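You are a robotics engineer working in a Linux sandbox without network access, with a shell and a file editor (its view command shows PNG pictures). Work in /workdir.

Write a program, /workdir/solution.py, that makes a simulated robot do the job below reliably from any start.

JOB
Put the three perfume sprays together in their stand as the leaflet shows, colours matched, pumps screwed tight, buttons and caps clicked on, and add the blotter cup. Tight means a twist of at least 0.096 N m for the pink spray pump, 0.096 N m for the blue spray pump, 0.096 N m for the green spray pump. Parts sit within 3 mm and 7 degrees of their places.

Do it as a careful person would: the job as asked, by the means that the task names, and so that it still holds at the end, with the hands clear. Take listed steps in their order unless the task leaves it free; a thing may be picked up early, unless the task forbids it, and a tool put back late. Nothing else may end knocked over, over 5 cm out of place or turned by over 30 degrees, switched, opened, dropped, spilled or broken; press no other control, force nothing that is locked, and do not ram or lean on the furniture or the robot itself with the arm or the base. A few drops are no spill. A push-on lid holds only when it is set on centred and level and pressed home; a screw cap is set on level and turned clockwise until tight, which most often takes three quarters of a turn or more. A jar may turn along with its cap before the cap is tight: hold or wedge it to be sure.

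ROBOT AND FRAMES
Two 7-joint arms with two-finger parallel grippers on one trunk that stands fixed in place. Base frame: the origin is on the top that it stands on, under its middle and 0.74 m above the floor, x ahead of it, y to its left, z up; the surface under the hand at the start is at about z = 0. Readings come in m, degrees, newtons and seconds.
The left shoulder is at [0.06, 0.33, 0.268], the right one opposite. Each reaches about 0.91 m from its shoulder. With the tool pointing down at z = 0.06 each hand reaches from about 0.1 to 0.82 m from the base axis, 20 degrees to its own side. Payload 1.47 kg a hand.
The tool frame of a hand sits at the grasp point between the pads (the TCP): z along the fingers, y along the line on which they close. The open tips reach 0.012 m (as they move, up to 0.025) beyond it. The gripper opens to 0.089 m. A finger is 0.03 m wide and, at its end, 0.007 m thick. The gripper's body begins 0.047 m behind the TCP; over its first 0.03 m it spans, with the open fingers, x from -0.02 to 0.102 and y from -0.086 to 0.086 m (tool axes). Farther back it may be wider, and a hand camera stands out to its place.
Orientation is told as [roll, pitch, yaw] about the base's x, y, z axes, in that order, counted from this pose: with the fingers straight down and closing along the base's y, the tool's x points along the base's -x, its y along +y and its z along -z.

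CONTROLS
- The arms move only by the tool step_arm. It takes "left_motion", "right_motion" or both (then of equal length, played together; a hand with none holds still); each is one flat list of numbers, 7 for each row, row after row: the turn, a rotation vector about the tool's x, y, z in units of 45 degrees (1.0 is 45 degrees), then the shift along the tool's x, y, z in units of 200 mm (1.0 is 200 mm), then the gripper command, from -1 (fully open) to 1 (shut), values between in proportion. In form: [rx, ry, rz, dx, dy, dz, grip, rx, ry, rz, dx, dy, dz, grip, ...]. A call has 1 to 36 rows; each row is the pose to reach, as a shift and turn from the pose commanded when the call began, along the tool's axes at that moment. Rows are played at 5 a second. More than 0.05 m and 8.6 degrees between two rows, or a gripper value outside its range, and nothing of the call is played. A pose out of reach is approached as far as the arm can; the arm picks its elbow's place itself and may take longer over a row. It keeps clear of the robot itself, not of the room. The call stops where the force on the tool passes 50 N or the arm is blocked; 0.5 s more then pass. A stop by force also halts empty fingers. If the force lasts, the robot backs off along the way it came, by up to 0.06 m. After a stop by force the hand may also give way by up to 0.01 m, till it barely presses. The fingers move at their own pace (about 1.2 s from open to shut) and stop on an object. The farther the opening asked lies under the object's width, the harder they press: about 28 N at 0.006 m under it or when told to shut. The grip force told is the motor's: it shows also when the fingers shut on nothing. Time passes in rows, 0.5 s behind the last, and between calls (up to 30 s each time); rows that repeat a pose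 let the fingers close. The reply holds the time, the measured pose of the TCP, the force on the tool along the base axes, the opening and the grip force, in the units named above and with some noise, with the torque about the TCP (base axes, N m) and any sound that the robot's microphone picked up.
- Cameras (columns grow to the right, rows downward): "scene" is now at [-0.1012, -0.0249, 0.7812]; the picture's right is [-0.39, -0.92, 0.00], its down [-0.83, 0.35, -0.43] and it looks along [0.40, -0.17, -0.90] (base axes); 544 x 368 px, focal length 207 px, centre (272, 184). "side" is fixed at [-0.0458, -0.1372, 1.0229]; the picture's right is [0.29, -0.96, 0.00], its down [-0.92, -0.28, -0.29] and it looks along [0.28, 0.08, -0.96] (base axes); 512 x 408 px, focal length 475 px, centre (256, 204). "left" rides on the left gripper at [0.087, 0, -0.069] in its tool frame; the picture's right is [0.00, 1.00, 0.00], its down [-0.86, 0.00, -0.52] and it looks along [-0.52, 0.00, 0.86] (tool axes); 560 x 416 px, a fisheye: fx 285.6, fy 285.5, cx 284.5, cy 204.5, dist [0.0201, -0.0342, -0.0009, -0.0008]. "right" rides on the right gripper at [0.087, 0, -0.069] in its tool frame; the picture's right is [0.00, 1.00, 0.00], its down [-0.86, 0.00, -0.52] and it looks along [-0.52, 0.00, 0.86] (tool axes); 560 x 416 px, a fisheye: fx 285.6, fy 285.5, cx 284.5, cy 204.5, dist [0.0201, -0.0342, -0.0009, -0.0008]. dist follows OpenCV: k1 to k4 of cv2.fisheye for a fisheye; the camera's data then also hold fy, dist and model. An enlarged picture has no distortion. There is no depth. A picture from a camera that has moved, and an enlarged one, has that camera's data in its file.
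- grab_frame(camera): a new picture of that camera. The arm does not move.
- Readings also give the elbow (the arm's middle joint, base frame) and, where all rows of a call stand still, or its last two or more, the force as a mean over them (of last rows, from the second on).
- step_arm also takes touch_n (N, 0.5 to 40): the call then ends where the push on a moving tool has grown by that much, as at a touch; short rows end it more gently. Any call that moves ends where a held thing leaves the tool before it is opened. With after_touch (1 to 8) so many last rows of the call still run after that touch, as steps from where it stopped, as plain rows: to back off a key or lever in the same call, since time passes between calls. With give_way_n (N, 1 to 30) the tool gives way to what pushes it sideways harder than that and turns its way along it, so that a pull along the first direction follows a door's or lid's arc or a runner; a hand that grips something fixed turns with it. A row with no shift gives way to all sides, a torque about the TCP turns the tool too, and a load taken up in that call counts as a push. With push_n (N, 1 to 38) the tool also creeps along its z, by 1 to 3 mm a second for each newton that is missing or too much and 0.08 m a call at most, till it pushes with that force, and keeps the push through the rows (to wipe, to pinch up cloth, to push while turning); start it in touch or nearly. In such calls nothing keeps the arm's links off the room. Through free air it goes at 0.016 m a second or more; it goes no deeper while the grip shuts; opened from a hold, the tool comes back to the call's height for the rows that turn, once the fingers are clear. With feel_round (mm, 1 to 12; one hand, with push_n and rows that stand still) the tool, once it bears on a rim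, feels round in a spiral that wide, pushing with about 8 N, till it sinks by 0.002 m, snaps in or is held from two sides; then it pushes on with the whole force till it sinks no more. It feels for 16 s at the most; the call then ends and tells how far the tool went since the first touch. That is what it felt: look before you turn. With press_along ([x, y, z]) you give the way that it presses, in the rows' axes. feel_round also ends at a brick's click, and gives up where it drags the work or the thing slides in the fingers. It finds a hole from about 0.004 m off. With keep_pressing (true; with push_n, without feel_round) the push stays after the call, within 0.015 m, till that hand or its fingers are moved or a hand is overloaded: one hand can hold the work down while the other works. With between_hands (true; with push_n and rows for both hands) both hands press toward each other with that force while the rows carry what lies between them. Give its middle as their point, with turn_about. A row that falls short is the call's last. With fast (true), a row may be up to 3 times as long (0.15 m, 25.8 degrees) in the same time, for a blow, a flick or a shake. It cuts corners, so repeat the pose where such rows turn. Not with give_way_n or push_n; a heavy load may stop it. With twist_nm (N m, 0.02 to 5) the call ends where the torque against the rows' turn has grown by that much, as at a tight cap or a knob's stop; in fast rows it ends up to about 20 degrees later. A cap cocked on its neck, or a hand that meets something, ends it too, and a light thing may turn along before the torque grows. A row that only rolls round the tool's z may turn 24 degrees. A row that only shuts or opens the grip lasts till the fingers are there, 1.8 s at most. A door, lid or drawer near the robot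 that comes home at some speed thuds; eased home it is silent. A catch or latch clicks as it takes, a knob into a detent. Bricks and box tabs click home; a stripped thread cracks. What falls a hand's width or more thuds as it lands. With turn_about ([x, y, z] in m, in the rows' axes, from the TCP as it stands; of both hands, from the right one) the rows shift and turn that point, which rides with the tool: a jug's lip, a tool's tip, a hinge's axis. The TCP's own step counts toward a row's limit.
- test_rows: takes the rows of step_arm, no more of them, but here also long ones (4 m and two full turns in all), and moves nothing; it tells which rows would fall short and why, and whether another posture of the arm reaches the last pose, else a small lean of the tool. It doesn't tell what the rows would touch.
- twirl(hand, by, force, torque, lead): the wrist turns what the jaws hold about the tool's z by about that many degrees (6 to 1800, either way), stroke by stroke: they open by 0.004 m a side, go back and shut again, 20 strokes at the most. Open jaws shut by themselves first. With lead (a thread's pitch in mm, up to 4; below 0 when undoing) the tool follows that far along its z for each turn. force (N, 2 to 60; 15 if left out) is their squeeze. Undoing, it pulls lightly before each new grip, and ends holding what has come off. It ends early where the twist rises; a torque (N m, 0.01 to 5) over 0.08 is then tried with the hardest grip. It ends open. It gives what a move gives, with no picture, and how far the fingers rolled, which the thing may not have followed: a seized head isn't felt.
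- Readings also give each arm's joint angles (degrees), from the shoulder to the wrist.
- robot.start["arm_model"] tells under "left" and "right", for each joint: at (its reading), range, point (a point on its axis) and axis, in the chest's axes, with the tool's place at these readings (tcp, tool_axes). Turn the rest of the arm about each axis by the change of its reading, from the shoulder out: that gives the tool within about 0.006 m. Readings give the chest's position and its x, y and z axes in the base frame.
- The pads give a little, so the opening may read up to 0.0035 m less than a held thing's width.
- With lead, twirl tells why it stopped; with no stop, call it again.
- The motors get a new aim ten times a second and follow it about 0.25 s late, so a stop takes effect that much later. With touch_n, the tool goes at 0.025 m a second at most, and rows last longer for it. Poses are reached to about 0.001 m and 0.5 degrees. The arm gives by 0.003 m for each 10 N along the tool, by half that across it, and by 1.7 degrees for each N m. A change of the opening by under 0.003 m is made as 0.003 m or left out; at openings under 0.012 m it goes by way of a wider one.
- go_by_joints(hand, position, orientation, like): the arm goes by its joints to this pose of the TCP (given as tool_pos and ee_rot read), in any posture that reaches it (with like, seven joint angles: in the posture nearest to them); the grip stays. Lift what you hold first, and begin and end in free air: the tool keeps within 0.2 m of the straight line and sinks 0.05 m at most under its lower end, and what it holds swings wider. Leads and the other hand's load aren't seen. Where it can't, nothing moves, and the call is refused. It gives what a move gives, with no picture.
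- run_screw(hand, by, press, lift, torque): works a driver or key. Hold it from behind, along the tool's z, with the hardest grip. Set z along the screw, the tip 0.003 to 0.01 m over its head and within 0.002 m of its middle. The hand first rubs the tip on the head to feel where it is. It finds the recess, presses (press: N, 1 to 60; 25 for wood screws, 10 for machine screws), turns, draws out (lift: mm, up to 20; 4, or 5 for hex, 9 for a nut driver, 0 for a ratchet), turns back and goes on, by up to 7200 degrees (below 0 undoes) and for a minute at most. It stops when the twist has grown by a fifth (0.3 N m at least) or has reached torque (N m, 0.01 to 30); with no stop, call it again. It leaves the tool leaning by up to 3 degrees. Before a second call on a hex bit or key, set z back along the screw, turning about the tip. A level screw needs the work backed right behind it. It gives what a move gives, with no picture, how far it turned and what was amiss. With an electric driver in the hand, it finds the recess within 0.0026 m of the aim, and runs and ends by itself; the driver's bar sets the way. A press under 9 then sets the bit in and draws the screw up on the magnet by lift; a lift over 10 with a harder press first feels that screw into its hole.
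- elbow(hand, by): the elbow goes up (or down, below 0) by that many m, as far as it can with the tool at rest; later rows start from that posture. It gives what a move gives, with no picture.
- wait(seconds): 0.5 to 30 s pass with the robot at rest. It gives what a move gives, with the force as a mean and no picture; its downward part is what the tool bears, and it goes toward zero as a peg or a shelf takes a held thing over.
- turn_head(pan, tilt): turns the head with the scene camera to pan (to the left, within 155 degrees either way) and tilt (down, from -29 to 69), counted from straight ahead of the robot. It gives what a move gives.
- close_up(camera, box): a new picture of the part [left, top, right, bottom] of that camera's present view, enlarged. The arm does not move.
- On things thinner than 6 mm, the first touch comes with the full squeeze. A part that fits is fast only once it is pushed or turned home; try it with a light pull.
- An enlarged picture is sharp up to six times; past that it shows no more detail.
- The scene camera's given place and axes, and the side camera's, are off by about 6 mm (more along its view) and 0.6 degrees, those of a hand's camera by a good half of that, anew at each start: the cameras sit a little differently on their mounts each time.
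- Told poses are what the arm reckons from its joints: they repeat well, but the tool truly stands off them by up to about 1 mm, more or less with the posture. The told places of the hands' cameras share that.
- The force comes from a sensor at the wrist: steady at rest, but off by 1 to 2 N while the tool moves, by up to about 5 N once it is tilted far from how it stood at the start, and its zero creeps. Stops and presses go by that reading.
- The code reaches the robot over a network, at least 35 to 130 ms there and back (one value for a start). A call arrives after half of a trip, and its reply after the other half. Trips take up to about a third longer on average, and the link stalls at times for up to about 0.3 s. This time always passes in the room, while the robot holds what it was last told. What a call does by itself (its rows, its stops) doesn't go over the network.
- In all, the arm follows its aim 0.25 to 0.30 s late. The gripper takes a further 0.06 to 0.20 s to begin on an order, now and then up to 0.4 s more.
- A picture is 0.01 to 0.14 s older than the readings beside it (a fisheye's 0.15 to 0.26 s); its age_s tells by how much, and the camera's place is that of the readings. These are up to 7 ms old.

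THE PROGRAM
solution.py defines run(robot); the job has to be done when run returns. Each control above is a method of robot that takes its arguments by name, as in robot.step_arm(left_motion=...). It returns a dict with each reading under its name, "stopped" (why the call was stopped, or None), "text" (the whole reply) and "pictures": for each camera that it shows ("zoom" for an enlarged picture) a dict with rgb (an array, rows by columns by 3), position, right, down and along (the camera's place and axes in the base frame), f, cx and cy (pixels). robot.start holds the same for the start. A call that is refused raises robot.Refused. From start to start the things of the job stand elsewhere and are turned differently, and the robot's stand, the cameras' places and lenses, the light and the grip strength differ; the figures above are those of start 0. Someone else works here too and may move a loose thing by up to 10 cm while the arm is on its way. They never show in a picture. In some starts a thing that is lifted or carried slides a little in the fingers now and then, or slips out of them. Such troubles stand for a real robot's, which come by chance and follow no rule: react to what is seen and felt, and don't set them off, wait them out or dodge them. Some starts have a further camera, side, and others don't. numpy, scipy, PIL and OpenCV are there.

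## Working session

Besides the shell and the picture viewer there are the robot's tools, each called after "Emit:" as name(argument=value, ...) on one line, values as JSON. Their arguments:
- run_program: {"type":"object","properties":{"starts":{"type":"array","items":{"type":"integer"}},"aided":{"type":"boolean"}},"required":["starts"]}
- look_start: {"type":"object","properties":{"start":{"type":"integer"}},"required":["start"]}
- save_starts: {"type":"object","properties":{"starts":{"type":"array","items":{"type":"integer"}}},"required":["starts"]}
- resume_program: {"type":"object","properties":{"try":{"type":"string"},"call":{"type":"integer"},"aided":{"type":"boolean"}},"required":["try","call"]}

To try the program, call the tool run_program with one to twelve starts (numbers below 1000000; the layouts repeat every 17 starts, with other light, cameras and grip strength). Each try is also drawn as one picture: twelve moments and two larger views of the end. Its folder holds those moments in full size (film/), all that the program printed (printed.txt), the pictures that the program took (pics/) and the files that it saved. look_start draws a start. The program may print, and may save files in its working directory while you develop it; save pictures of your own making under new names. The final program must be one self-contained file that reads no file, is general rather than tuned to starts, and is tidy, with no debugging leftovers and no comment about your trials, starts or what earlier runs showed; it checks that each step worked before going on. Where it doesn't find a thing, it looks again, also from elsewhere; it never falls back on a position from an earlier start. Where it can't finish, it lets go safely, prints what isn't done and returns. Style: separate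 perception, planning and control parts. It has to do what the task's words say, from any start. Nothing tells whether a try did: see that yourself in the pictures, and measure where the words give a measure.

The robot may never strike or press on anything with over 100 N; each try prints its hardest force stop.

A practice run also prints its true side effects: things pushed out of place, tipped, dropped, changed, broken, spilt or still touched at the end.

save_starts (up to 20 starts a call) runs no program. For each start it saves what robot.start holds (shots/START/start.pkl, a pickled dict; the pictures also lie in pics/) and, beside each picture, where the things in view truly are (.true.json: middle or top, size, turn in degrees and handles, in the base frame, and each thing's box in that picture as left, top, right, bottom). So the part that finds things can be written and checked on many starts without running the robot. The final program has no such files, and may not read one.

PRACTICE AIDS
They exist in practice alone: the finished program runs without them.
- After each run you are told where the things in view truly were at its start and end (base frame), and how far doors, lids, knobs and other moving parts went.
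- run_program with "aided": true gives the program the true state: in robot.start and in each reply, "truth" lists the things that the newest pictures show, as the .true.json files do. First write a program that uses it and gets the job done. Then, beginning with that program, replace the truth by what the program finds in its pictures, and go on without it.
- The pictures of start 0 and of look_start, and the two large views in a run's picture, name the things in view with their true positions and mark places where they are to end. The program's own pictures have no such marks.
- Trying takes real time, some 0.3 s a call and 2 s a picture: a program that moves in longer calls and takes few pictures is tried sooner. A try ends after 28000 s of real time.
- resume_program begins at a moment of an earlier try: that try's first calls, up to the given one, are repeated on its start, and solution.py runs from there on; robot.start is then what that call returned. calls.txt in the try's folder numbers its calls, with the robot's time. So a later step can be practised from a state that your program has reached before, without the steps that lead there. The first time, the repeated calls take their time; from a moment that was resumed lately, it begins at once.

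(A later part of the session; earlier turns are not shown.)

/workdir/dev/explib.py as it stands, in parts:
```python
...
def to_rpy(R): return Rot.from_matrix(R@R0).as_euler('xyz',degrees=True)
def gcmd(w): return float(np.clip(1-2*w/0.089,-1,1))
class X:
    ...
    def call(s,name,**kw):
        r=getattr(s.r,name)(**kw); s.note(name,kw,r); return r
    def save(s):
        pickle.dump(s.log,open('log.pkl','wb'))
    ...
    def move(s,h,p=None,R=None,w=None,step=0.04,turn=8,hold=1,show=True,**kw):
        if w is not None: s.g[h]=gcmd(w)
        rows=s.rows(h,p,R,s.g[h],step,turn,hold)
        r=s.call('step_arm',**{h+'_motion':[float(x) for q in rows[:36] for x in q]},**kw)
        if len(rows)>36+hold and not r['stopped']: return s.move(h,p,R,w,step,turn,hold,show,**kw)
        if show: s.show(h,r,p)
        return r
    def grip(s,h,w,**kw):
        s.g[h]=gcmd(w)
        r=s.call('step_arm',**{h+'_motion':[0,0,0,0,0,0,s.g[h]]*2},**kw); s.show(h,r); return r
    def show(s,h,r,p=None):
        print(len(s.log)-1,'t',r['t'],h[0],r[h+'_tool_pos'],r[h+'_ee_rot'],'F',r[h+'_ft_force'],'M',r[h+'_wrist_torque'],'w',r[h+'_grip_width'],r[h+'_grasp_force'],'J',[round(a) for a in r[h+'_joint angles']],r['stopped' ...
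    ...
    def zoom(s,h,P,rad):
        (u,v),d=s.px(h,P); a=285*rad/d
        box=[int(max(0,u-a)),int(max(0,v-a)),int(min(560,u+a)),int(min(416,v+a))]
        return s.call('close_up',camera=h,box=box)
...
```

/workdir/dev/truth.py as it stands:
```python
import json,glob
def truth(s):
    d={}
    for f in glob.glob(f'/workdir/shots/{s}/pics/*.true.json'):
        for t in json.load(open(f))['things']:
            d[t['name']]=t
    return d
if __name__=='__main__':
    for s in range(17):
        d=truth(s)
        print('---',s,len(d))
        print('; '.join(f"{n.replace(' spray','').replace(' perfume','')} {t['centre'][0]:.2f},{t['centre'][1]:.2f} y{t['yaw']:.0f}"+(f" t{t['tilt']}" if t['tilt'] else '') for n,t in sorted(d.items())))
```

```bash
cd /workdir; cat > dev/mont.py <<'E'
import cv2,numpy as np,glob,sys
def mont(ims,out,cols=3,size=520,labels=None):
    t=[]
    for i,im in enumerate(ims):
        if isinstance(im,str): 
            lab=im.split('/')[-1][:-4]; im=cv2.imread(im)
        else: lab=labels[i] if labels else str(i)
        s=size/max(im.shape[:2]); im=cv2.resize(im,None,fx=s,fy=s,interpolation=cv2.INTER_AREA if s<1 else cv2.INTER_CUBIC)
        c=np.zeros((size,size,3),np.uint8); c[:im.shape[0],:im.shape[1]]=im[:size,:size]
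        cv2.putText(c,str(lab),(4,16),0,0.5,(0,255,255),1); t.append(c)
    while len(t)%cols: t.append(np.zeros_like(t[0]))
    cv2.imwrite(out,np.vstack([np.hstack(t[i:i+cols]) for i in range(0,len(t),cols)]))
if __name__=='__main__':
    mont(sys.argv[3:],'/workdir/dev/a.png',int(sys.argv[1]),int(sys.argv[2]))
E
python3 dev/mont.py 4 480 runs/004_start0/pics/*zoom.png; grep -E "'pictures'\]|dict_keys" runs/004_start0/printed.txt | cut -c400-
```

```text
'chest axes', 'head pan, tilt', 'truth', 'pictures']) []
```

View /workdir/dev/a.png

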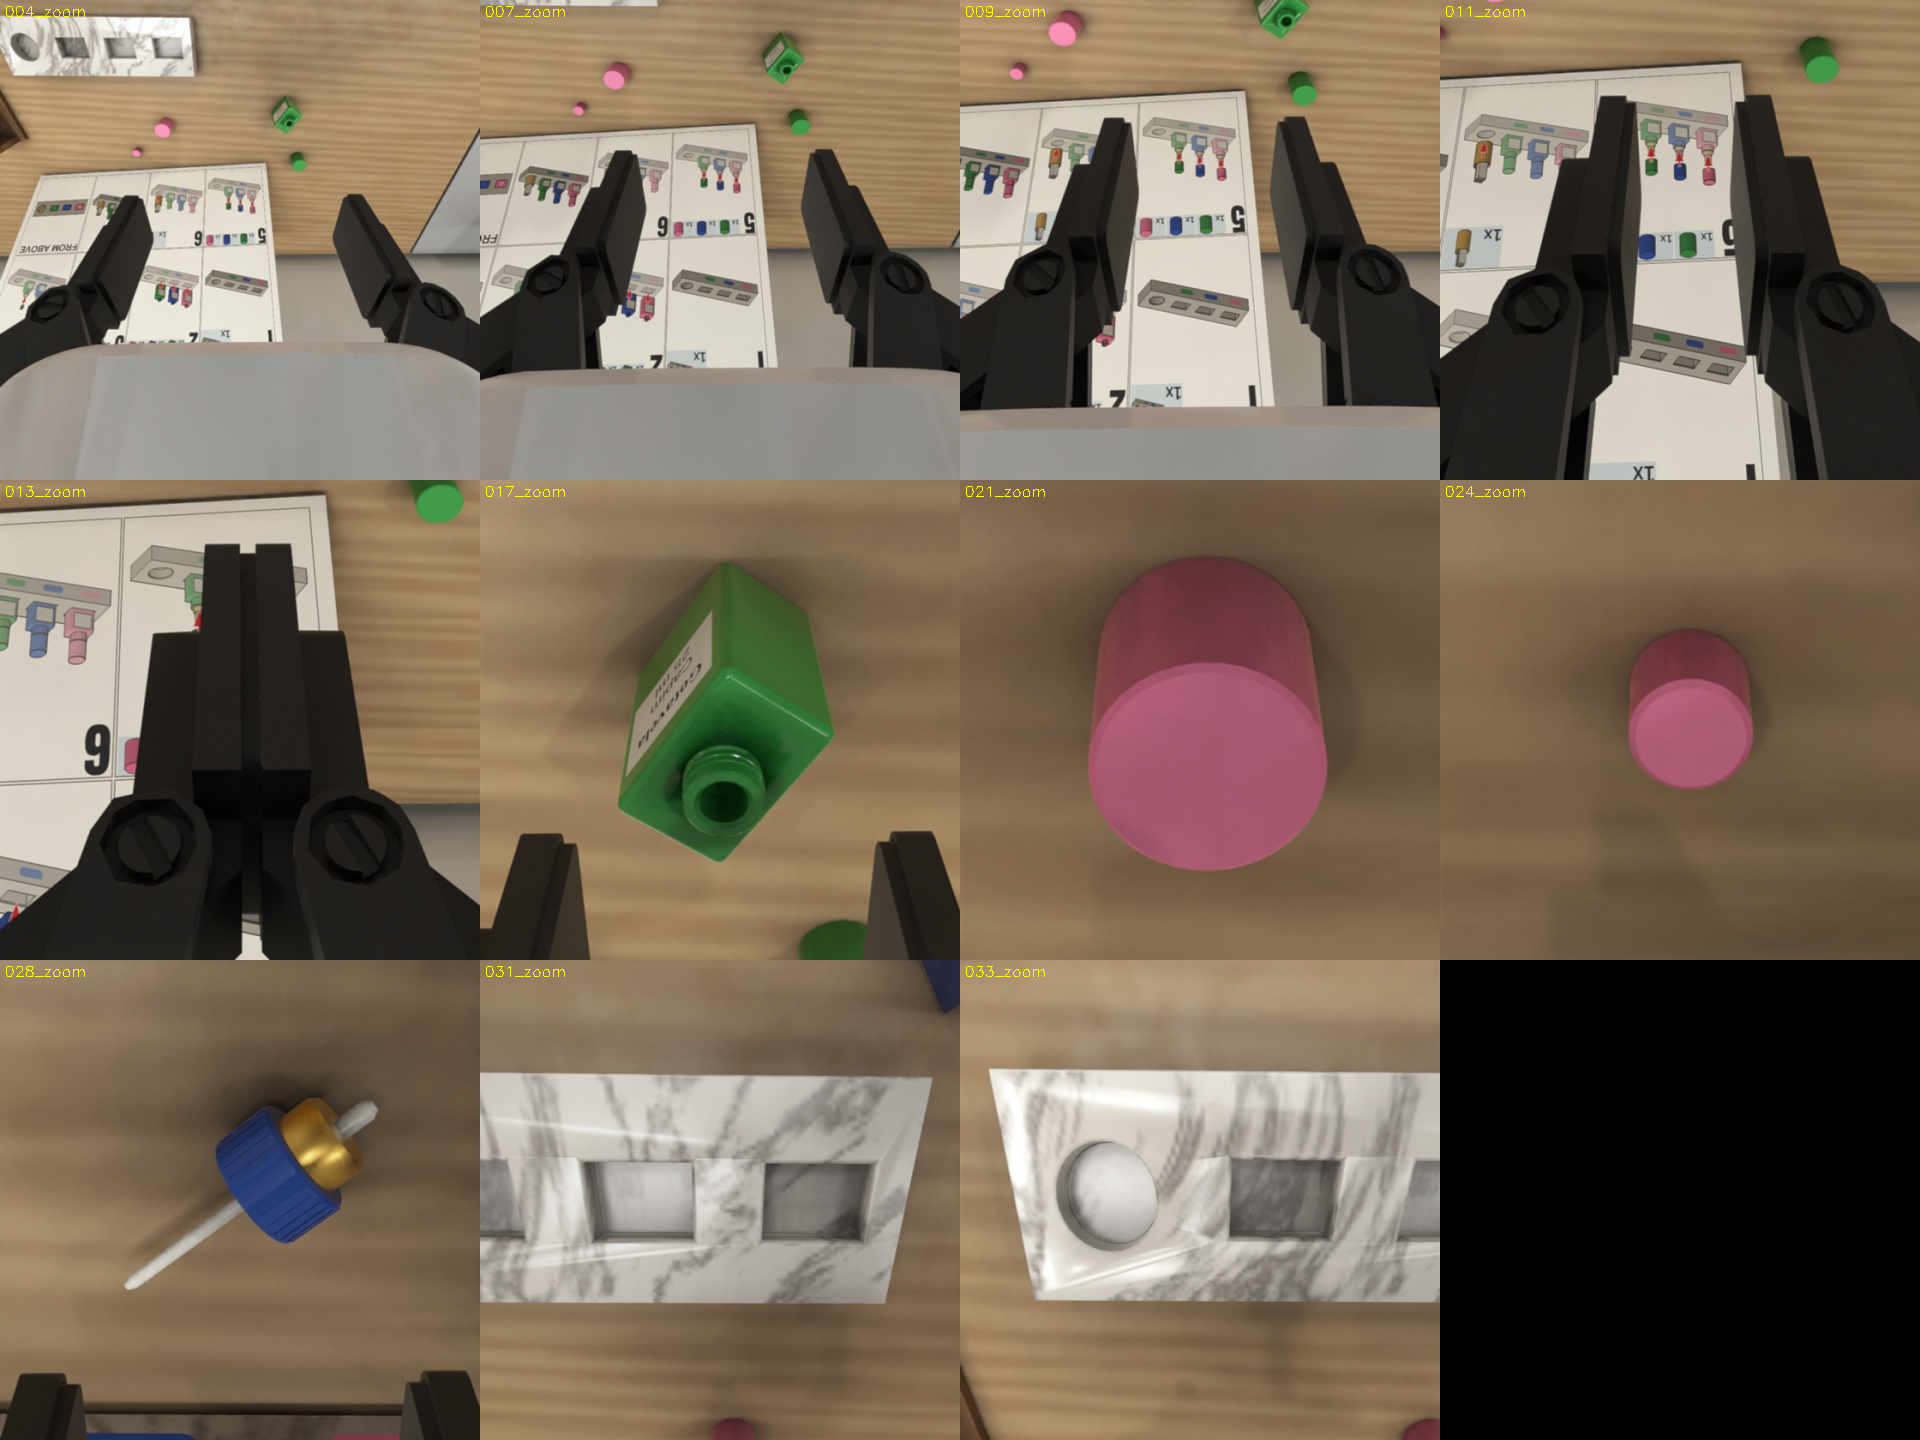

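```bash
cd /workdir; python3 - <<'E'
import cv2,numpy as np,json
g=lambda im:(255*(im/255.)**0.45).astype(np.uint8)
a=g(cv2.imread('runs/004_start0/pics/009_zoom.png'))[110:450,0:280]
b=g(cv2.imread('runs/004_start0/pics/011_zoom.png'))[90:430,0:280]
cv2.imwrite('dev/a.png',cv2.resize(np.hstack([a,b]),None,fx=3,fy=3,interpolation=cv2.INTER_CUBIC))
for n in ('004','007','009','011','013'): print(open(f'runs/004_start0/pics/{n}_zoom.json').read())
E
```

```text
{"position": [0.2119, 0.1505, 0.3702], "right": [-0.0004, 1.0, -0.0019], "down": [0.8556, 0.0013, 0.5176], "along": [0.5176, -0.0015, -0.8556], "f": 283.0, "cx": 281.1, "cy": 175.4, "age_s": 0.18}
{"position": [0.2119, 0.1505, 0.3702], "right": [-0.0004, 1.0, -0.0019], "down": [0.8556, 0.0013, 0.5176], "along": [0.5176, -0.0015, -0.8556], "f": 385.6, "cx": 281.1, "cy": 124.5, "age_s": 0.181}
{"position": [0.2119, 0.1505, 0.3701], "right": [-0.0004, 1.0, -0.0019], "down": [0.8556, 0.0013, 0.5176], "along": [0.5176, -0.0015, -0.8556], "f": 499.5, "cx": 281.2, "cy": 80.1, "age_s": 0.182}
{"position": [0.2119, 0.1504, 0.3701], "right": [-0.0003, 1.0, -0.0019], "down": [0.8556, 0.0012, 0.5176], "along": [0.5176, -0.0015, -0.8556], "f": 680.0, "cx": 281.4, "cy": 38.5, "age_s": 0.197}
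{"position": [0.2119, 0.1505, 0.37], "right": [-0.0004, 1.0, -0.0019], "down": [0.8557, 0.0013, 0.5176], "along": [0.5176, -0.0015, -0.8557], "f": 954.8, "cx": 281.8, "cy": -32.0, "age_s": 0.198}
```

View /workdir/dev/a.png

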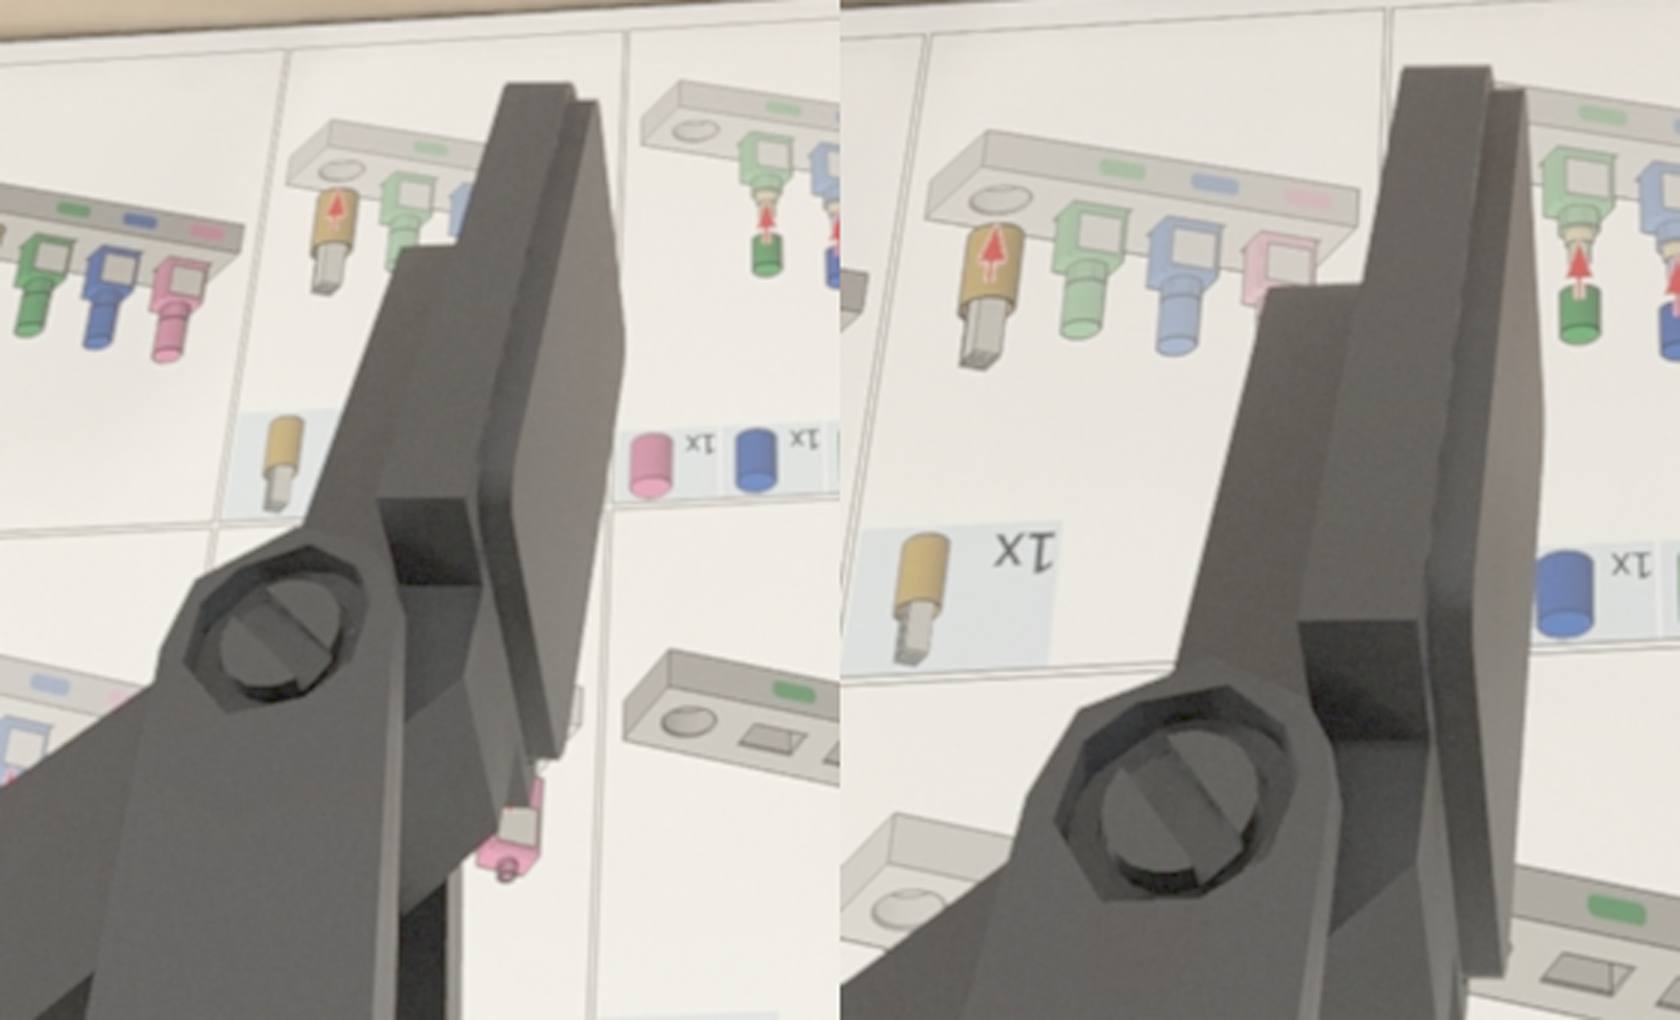

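```bash
cd /workdir; python3 - <<'E'
import cv2,numpy as np,json,sys
sys.path.insert(0,'dev')
from mont import mont
from truth import truth
ims=[];labs=[]
for s,n in [(1,'blue'),(2,'pink'),(3,'blue'),(4,'green'),(4,'blue'),(8,'blue'),(9,'green'),(9,'pink'),(9,'blue'),(11,'green'),(12,'pink'),(12,'green'),(15,'pink'),(15,'green'),(15,'blue'),(16,'pink'),(5,'blue'),(6,'pink')]:
    best=None
    for cam in ('side','right','left','scene'):
        for t in json.load(open(f'shots/{s}/pics/000_{cam}.true.json'))['things']:
            if t['name']==n+' spray pump' and best is None: best=(cam,t)
    cam,t=best; b=t['box']; u,v=(b[0]+b[2])//2,(b[1]+b[3])//2
    im=cv2.imread(f'shots/{s}/pics/000_{cam}.png'); im=cv2.copyMakeBorder(im,40,40,40,40,0)
    ims.append(im[v+5:v+75,u+5:u+75]); labs.append(f"{s} {n} z{t['centre'][2]}")
mont(ims,'dev/a.png',6,280,labs)
E
```

```text
(no output)
```

View /workdir/dev/a.png

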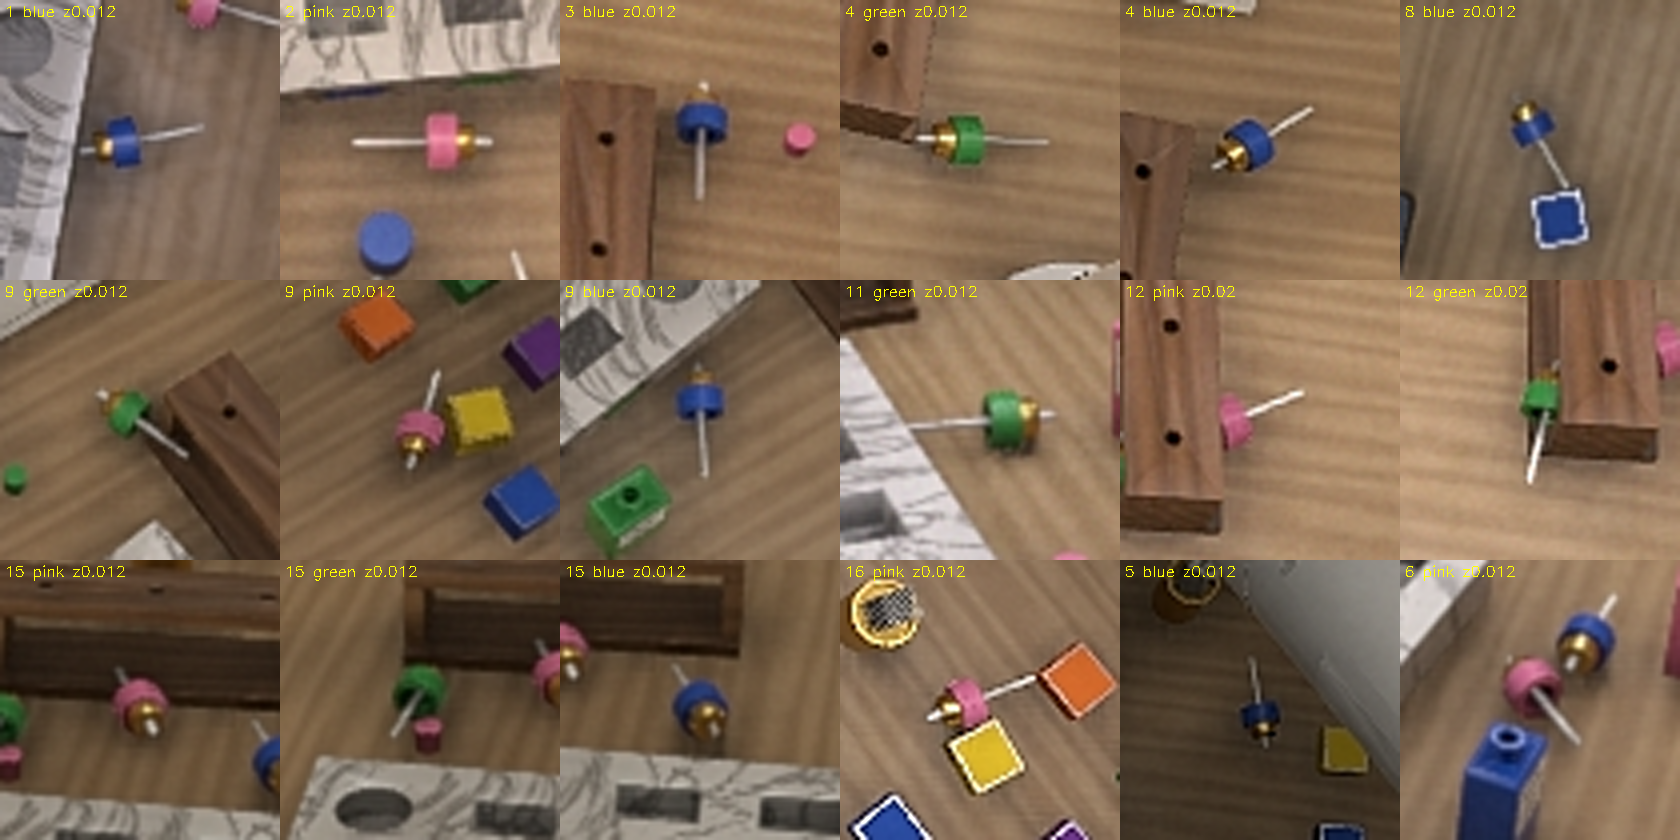

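```bash
cd /workdir; mkdir -p src
cat > src/10_geometry.py <<'E'
# ----------------------------------------------------------------------------
# Geometry
# ----------------------------------------------------------------------------

X, Y, Z = np.eye(3)
FINGERS_DOWN = np.diag([-1.0, 1.0, -1.0])


def unit(vector):
    vector = np.asarray(vector, float)
    return vector / np.maximum(np.linalg.norm(vector, axis=-1, keepdims=True), 1e-12)


def turn(axis, degrees):
    return Rotation.from_rotvec(unit(axis) * np.radians(degrees)).as_matrix()


def frame(axes=None, origin=(0, 0, 0)):
    pose = np.eye(4)
    if axes is not None:
        pose[:3, :3] = axes
    pose[:3, 3] = origin
    return pose


def inverse(pose):
    return frame(pose[:3, :3].T, -pose[:3, :3].T @ pose[:3, 3])


def transform(pose, points):
    return np.asarray(points) @ pose[:3, :3].T + pose[:3, 3]


def shifted(pose, offset):
    return frame(pose[:3, :3], pose[:3, 3] + offset)


def heading(vector):
    return np.degrees(np.arctan2(vector[1], vector[0]))


def wrap(degrees):
    return (degrees + 180.0) % 360.0 - 180.0


def angle_between(a, b):
    return np.degrees(np.arccos(np.clip(unit(a) @ unit(b), -1, 1)))


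def gap_between(a, b):
    """Distance (m) and turn (degrees) between two poses."""
    return (np.linalg.norm(a[:3, 3] - b[:3, 3]),
            np.degrees(Rotation.from_matrix(a[:3, :3].T @ b[:3, :3]).magnitude()))


def axes_along(z, x_hint=X):
    """Right-handed axes with the given z, and x as near to the hint as can be."""
    z = unit(z)
    y = np.cross(z, x_hint)
    y = unit(y if np.linalg.norm(y) > 1e-6 else np.cross(z, Y))
    return np.column_stack([np.cross(y, z), y, z])


def tool_axes(yaw, lean=0.0):
    """Fingers down, turned by yaw; a positive lean lifts the camera's side."""
    return turn(Z, yaw) @ turn(Y, lean) @ FINGERS_DOWN


def blend(a, b, share):
    spin = Rotation.from_matrix(a[:3, :3].T @ b[:3, :3]).as_rotvec()
    return frame(a[:3, :3] @ Rotation.from_rotvec(spin * share).as_matrix(),
                 a[:3, 3] + share * (b[:3, 3] - a[:3, 3]))


def subdivide(poses, length, degrees):
    """The poses after the first, with more in between so that no step is too long."""
    steps = []
    for a, b in zip(poses, poses[1:]):
        distance, angle = gap_between(a, b)
        count = max(1, int(np.ceil(max(distance / length, angle / degrees))))
        steps += [blend(a, b, k / count) for k in range(1, count + 1)]
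    return steps
E
cat > dev/kin0.py <<'E'
class Chain:
    def __init__(self, start, hand):
        model = start["arm_model"][hand]
        chest = frame(np.array(start["chest axes"]).T, start["chest position"])
        self.rest = np.radians(model["at"])
        self.low, self.high = np.radians(model["range"]).T
        self.points = transform(chest, model["point"])
        self.axes = unit(np.array(model["axis"]) @ chest[:3, :3].T)
        self.tool = chest @ frame(Rotation.from_matrix(np.array(model["tool_axes"]).T).as_matrix(), model["tcp"])
    def forward(self, joints):
        joints = np.atleast_2d(joints)
        spin = np.tile(np.eye(3), (len(joints), 1, 1)); shift = np.zeros((len(joints), 3))
        axes, points = [], []
        for axis, point, angle in zip(self.axes, self.points, (joints - self.rest).T):
            axes.append(spin @ axis); points.append(spin @ point + shift)
            cross = np.cross(np.eye(3), axis)
            step = np.eye(3) + np.sin(angle)[:, None, None] * cross + (1 - np.cos(angle))[:, None, None] * (cross @ cross)
            spin = spin @ step
            shift = points[-1] - spin @ point
        poses = np.tile(np.eye(4), (len(joints), 1, 1))
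        poses[:, :3, :3] = spin @ self.tool[:3, :3]; poses[:, :3, 3] = spin @ self.tool[:3, 3] + shift
        return poses, np.stack(axes, 1), np.stack(points, 1)
    def solve(self, goals, seeds, steps=40):
        q = np.array(seeds, float)
        for i in range(steps):
            poses, axes, points = self.forward(q)
            err = np.hstack([goals[:, :3, 3] - poses[:, :3, 3], 0.3 * Rotation.from_matrix(goals[:, :3, :3] @ poses[:, :3, :3].transpose(0, 2, 1)).as_rotvec()])
            J = np.concatenate([np.cross(axes, poses[:, None, :3, 3] - points), 0.3 * axes], 2).transpose(0, 2, 1)
            pull = np.zeros_like(q); pull[:, 2] = -0.3 * q[:, 2] * (i < steps - 6)
            dq = pull + (J.transpose(0, 2, 1) @ np.linalg.solve(J @ J.transpose(0, 2, 1) + 2e-4 * np.eye(6), (err - (J @ pull[..., None])[..., 0])[..., None]))[..., 0]
            dq *= np.minimum(1, 0.5 / np.abs(dq).max(1, keepdims=True).clip(1e-9))
            q = np.clip(q + dq, self.low + 0.03, self.high - 0.03)
        return q, np.linalg.norm(err, axis=1)
E
python3 - <<'E'
import pickle,numpy as np
from scipy.spatial.transform import Rotation
exec(open('/workdir/src/10_geometry.py').read()); exec(open('/workdir/dev/kin0.py').read())
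np.set_printoptions(precision=4,suppress=True,linewidth=150)
for s in (0,1,8):
  st=pickle.load(open(f'/workdir/shots/{s}/start.pkl','rb'))
  for h in ('left','right'):
    c=Chain(st,h); P,A,Q=c.forward(np.zeros(7)); print(s,h,P[0,:3,3],P[0,:3,0],P[0,:3,2]); 
    if s==0: print(np.hstack([A[0],Q[0]]))
log=pickle.load(open('/workdir/runs/004_start0/log.pkl','rb'))
st=log[0][2]
for h in ('left','right'):
    c=Chain(st,h)
    print(max(np.linalg.norm(c.forward(np.radians(r[h+'_joint angles']))[0][0,:3,3]-r[h+'_tool_pos']) for _,_,r in log if 't' in r))
E
```

```text
0 left [-0.0411  0.3298  1.1505] [-1.     -0.0003  0.0002] [ 0.0002 -0.0001  1.    ]
[[ 0.      0.     -1.      0.0599  0.33    0.2682]
 [-0.0003  1.      0.      0.0599  0.33    0.2682]
 [-0.0001 -0.     -1.      0.0599  0.3301  0.5612]
 [-0.0003  1.      0.0001  0.1124  0.33    0.5612]
 [-0.0001  0.0001 -1.      0.0349  0.33    0.9037]
 [-0.0003  1.      0.0001  0.0349  0.33    0.9037]
 [-0.0002  0.0001 -1.     -0.0411  0.3299  1.0007]]
0 right [-0.041  -0.33    1.1505] [-1.     -0.0002  0.0001] [0.0001 0.     1.    ]
[[ 0.      0.      1.      0.0601 -0.33    0.2682]
 [-0.0004  1.      0.      0.0601 -0.33    0.2682]
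 [ 0.0001  0.      1.      0.0602 -0.33    0.5612]
 [-0.0003  1.      0.      0.1126 -0.33    0.5612]
 [ 0.0001  0.      1.      0.0351 -0.33    0.9037]
 [-0.0003  1.      0.      0.0351 -0.33    0.9037]
 [ 0.0001  0.      1.     -0.041  -0.33    1.0007]]
1 left [-0.0412  0.3302  1.1503] [-1.     -0.0003  0.    ] [ 0. -0.  1.]
1 right [-0.0411 -0.3299  1.1502] [-1.     -0.0003  0.0001] [0.0001 0.     1.    ]
8 left [-0.0411  0.33    1.1505] [-1.     -0.0003  0.0001] [0.0001 0.     1.    ]
8 right [-0.0409 -0.33    1.1503] [-1.     -0.0004 -0.0001] [-0.0001 -0.      1.    ]
0.0010361609715431952
0.00062262066005288
```

```bash
cd /workdir; cat >> dev/explib.py <<'E'
from scipy.spatial.transform import Rotation
E
cat > dev/explib2.py <<'E'
class X2(X0):
    def __init__(s,robot):
        super().__init__(robot); s.ch={h:Chain(robot.start,h) for h in('left','right')}
    def ik(s,h,T):
        sg=-1 if h=='left' else 1; sh=np.array([0.06,-sg*0.33,0])
        w=T[:3,3]-0.25*T[:3,2]; az=heading(w-sh)
        seeds=np.radians([[sg*az,-10,0,120,0,60,j7] for j7 in (-120,0,120)])
        q,e=s.ch[h].solve(np.array([T]*3),seeds,60)
        k=np.argmin((e>1e-3)*100+np.abs(q[:,2])+np.abs(q[:,4]))
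        return np.degrees(q[k]),e[k]
    def jump(s,h,T,show=False):
        q,e=s.ik(h,T)
        if e>2e-3: print('no ik',h,T[:3,3],e); return None
        try: r=s.call('go_by_joints',hand=h,position=[float(a) for a in T[:3,3]],orientation=[float(a) for a in to_rpy(T[:3,:3])],like=[float(a) for a in q])
        except s.r.Refused as ex: print('refused',h,T[:3,3],q.round(),ex); return None
        if show: print('  like',q.round()); s.show(h,r)
        return r
    def up(s,h,z=0.25):
        p,R=s.pose(h)
        if p[2]<z-0.005: s.move(h,[p[0],p[1],z],show=False,hold=0)
    def view(s,h,P,dist,az,slant,rad,tag,off=12):
        R=tool_axes(az,31-off-slant); d=turn(Z,az)@turn(Y,-slant)@(-Z)
        T=frame(R,np.array(P)-dist*d-R@[0.087,0,-0.069])
        s.up(h); H=T.copy(); H[2,3]=max(0.25,T[2,3])
        if s.jump(h,H) is None: return
        s.move(h,T[:3,3],R,hold=2,show=False)
        r=s.zoom(h,P,rad); r['tag']=tag; return r
    def fingers(s,h):
        for w in (0.085,0.05,0.02):
            s.g[h]=gcmd(w); s.call('step_arm',**{h+'_motion':[0,0,0,0,0,0,s.g[h]]*3})
            p,R=s.pose(h); r=s.zoom(h,p+R@[0,0,0.01],0.016+w/2); r['tag']='fingers'
E
cat > dev/e2.py <<'E'
def run(robot):
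    x=X2(robot)
    try:
        x.up('left',0.33); x.up('right',0.33)
        x.jump('left',frame(tool_axes(180),[0.36,0.3,0.2+0.1]),True); x.jump('right',frame(tool_axes(140),[0.33,-0.4,0.3]),True)
        x.fingers('left'); x.fingers('right')
        x.grip('left',0.085); x.grip('right',0.085)
        c=x.T('marble perfume stand')
        for az,sl in ((0,35),(180,35),(90,30),(-90,30),(180,0)): x.view('left',c,0.33,az,sl,0.135,'stand')
        for az,sl,dy in ((0,30,0.06),(180,30,0.06),(0,30,-0.06),(180,30,-0.06),(90,30,0.03),(-90,30,-0.03)): x.view('left',c+[0,dy,0],0.22,az,sl,0.07,'stand')
        c=x.T('green perfume bottle')
        for az,sl in ((55,50),(235,45),(145,50),(180,0)): x.view('left',c,0.22,az,sl,0.042,'bottle')
        c=x.T('pink spray cap')
        for az,sl in ((0,40),(180,30),(90,45)): x.view('left',c,0.21,az,sl,0.025,'cap')
        c=x.T('pink spray button')
        for az,sl in ((0,35),(180,20),(90,45)): x.view('left',c,0.21,az,sl,0.02,'button')
        c=x.T('blue spray pump')
        for az,sl in ((35,0),(215,40),(125,45),(180,10)): x.view('left',c,0.2,az,sl,0.04,'pump')
        x.up('left',0.3); x.jump('left',frame(tool_axes(180),[0.36,0.35,0.3]))
        c=x.T('pump holder')
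        for az,sl in ((180,30),(90,45),(-90,45),(120,0)): x.view('right',c,0.3,az,sl,0.1,'holder')
        c=x.T('blotter cup')
        for az,sl in ((180,50),(130,45),(180,10)): x.view('right',c,0.28,az,sl,0.05,'cup')
        x.up('right',0.3)
        x.view('right',[0,0,0.08],0.45,160,55,0.2,'mast')
        x.view('right',[0.57,0,0.13],0.55,75,50,0.25,'leaflet')
        x.up('right',0.35); x.jump('right',frame(tool_axes(180),[0.3,-0.15,0.3]))
        x.jump('left',frame(tool_axes(-90,-55),[0.3,0.15,0.35]),True)
        for yaw in (180,90):
            x.jump('right',frame(tool_axes(yaw),[0.3,-0.15,0.3]))
            r=x.zoom('left',[0.3,-0.15,0.4],0.19); r['tag']='gripper'
    finally:
        x.save()
E
cat > dev/mk.sh <<'E'
#!/bin/bash
cd /workdir
( sed 's/^class X:/class X0:/' dev/explib.py; cat src/10_geometry.py dev/kin0.py dev/explib2.py "$@" ) > solution.py
E
chmod +x dev/mk.sh; dev/mk.sh dev/e2.py; python3 -c "import solution"
```

```text
(no output)
```

Emit:
run_program(starts=[0], aided=true)

```text
start 0: the program ran to its end; ended at 215 s after 154 calls; force stops 0; side effects: none; picture: runs/005_start0/film.png
truly, at the start (base frame, m): marble perfume stand middle [0.264, -0.039, 0.014], turned -91.0 degrees; pink perfume bottle middle [0.17, 0.154, 0.031], turned -72.0 degrees; blue perfume bottle middle [0.189, 0.094, 0.031], turned 40.0 degrees; green perfume bottle middle [0.359, 0.218, 0.031], turned 145.0 degrees; blotter cup middle [0.155, -0.216, 0.042], turned 121.0 degrees; pink spray pump middle [0.391, -0.346, 0.012], turned 102.0 degrees; pink spray button middle [0.436, -0.032, 0.007], turned 153.0 degrees; pink spray cap middle [0.386, 0.026, 0.014], turned 84.0 degrees; blue spray pump middle [0.165, 0.019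, 0.012], turned 129.0 degrees; blue spray button middle [0.186, -0.17, 0.007], turned -105.0 degrees; blue spray cap middle [0.153, 0.252, 0.014], turned 29.0 degrees; green spray pump middle [0.184, -0.286, 0.012], turned 33.0 degrees; green spray button middle [0.307, -0.391, 0.007], turned 161.0 degrees; green spray cap middle [0.454, 0.251, 0.014], turned -77.0 degrees; perfume spray leaflet middle [0.571, -0.009, 0.133], turned -86.0 degrees; pump holder middle [0.328, -0.25, 0.025], turned -87.0 degrees
truly, at the end (base frame, m): marble perfume stand middle [0.264, -0.039, 0.014], turned -91.0 degrees; pink perfume bottle middle [0.17, 0.154, 0.031], turned -72.0 degrees; blue perfume bottle middle [0.189, 0.094, 0.031], turned 40.0 degrees; green perfume bottle middle [0.359, 0.218, 0.031], turned 145.0 degrees; blotter cup middle [0.155, -0.216, 0.042], turned 121.0 degrees; pink spray pump middle [0.391, -0.346, 0.012], turned 102.0 degrees; pink spray button middle [0.436, -0.032, 0.007], turned 153.0 degrees; pink spray cap middle [0.386, 0.026, 0.014], turned 84.0 degrees; blue spray pump middle [0.165, 0.019, 0.012], turned 129.0 degrees; blue spray button middle [0.186, -0.17, 0.007], turned -105.0 degrees; blue spray cap middle [0.153, 0.252, 0.014], turned 29.0 degrees; green spray pump middle [0.184, -0.286, 0.012], turned 33.0 degrees; green spray button middle [0.307, -0.391, 0.007], turned 161.0 degrees; green spray cap middle [0.454, 0.251, 0.014], turned -77.0 degrees; pump holder middle [0.328, -0.25, 0.025], turned -87.0 degrees; perfume spray leaflet middle [0.571, -0.009, 0.133], turned -86.0 degrees
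  like [  6. -35.   0. 136.   0.  79.   6.]
3 t 5.9 l [0.36, 0.2997, 0.3] [0.1, 0.2, -179.9] F [-0.1, -0.2, 0.2] M [0.03, -0.01, 0.0] w 0.0888 0.1 J [5, -35, 0, 137, 0, 78, 6]  
  like [-15. -40.   0. 139.   0.  81.  25.]
4 t 10.1 r [0.3302, -0.4005, 0.2997] [-0.1, -0.1, 139.9] F [0.3, 0.0, 0.1] M [-0.01, 0.05, 0.01] w 0.0888 0.1 J [-14, -40, 0, 139, 0, 80, 26]  
17 t 22.1 l [0.3601, 0.2996, 0.2998] [0.1, 0.2, 180.0] F [0.2, -0.2, 0.1] M [0.02, 0.02, 0.0] w 0.0849 0.1 J [5, -35, 0, 137, 0, 78, 6]  ["left joints allow a turn about the tool's z of: [270.0, -250.0]"]
18 t 23.9 r [0.3303, -0.4004, 0.2996] [-0.1, 0.0, 140.0] F [0.2, -0.2, 0.3] M [0.02, 0.03, 0.01] w 0.0852 0.1 J [-14, -40, 0, 139, 0, 80, 26]  ["right joints allow a turn about the tool's z of: [240.0, -290.0]"]
refused right [ 0.1285 -0.216   0.25  ] [ 73. -83.   1. 163.  -7.  97.  72.] it found no way there; nothing moved
  like [ -4. -49.  -0. 151.  55.  86.  78.]
149 t 211.6 l [0.3, 0.1502, 0.3498] [0.0, -55.0, -89.9] F [0.2, -0.1, 0.3] M [0.03, 0.02, -0.04] w 0.0849 0.1 J [-4, -49, 0, 151, 55, 86, 78]
```

```bash
cd /workdir; cat > dev/logs.py <<'E'
import pickle,numpy as np
from scipy.spatial.transform import Rotation
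exec(open('/workdir/src/10_geometry.py').read())
def shots(run):
    log=pickle.load(open(f'/workdir/runs/{run}/log.pkl','rb')); out=[]; last=log[0][2]
    for name,kw,r in log:
        if 'left_tool_pos' in r: last=r
        if name=='close_up':
            p=r['pictures']['zoom']; h=kw['camera']
            d=dict(p); d.update(tag=r.get('tag'),hand=h,box=kw['box'])
            d['cam']=frame(Rotation.from_matrix(np.column_stack([p['right'],p['down'],p['along']])).as_matrix(),p['position'])
            if h in('left','right'):
                d['tool']=frame(Rotation.from_euler('xyz',last[h+'_ee_rot'],degrees=True).as_matrix()@FINGERS_DOWN,last[h+'_tool_pos']); d['w']=last[h+'_grip_width']
            out.append(d)
    return out
E
python3 - <<'E'
import sys; sys.path.insert(0,'dev')
from logs import *; from mont import mont
S=shots('005_start0')
print([(i,s['tag']) for i,s in enumerate(S)])
sel=[i for i,s in enumerate(S) if s['tag'] in('mast','leaflet','gripper')]
mont([S[i]['rgb'][...,::-1] for i in sel],'dev/a.png',2,700,sel)
sel=[i for i,s in enumerate(S) if s['tag'] in('bottle','holder','cup','pump')]
mont([S[i]['rgb'][...,::-1] for i in sel],'dev/b.png',5,360,sel)
np.set_printoptions(precision=2,suppress=True)
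for h in('left','right'):
    M=[inverse(s['tool'])@s['cam'] for s in S if s['hand']==h]
    P=np.array([m[:3,3] for m in M])*1000; A=np.array([Rotation.from_matrix(M[0][:3,:3].T@m[:3,:3]).as_rotvec(degrees=True) for m in M])
    print(h,P.mean(0),P.std(0),A.std(0), np.mean([m[:3,:3] for m in M],0).round(4).tolist())
E
```

```text
[(0, 'fingers'), (1, 'fingers'), (2, 'fingers'), (3, 'fingers'), (4, 'fingers'), (5, 'fingers'), (6, 'stand'), (7, 'stand'), (8, 'stand'), (9, 'stand'), (10, 'stand'), (11, 'stand'), (12, 'stand'), (13, 'stand'), (14, 'stand'), (15, 'stand'), (16, 'stand'), (17, 'bottle'), (18, 'bottle'), (19, 'bottle'), (20, 'bottle'), (21, 'cap'), (22, 'cap'), (23, 'cap'), (24, 'button'), (25, 'button'), (26, 'button'), (27, 'pump'), (28, 'pump'), (29, 'pump'), (30, 'pump'), (31, 'holder'), (32, 'holder'), (33, 'holder'), (34, 'holder'), (35, 'cup'), (36, 'cup'), (37, 'mast'), (38, 'leaflet'), (39, 'gripper'), (40, 'gripper')]
left [ 88.22   0.28 -70.23] [0.13 0.16 0.17] [0.06 0.06 0.05] [[-0.0005, -0.856, -0.517], [1.0, -0.0005, -0.0001], [-0.0002, -0.517, 0.856]]
right [ 86.73   1.   -69.43] [0.08 0.15 0.16] [0.05 0.04 0.04] [[-0.0008, -0.8563, -0.5165], [1.0, -0.0009, -0.0001], [-0.0004, -0.5165, 0.8563]]
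```

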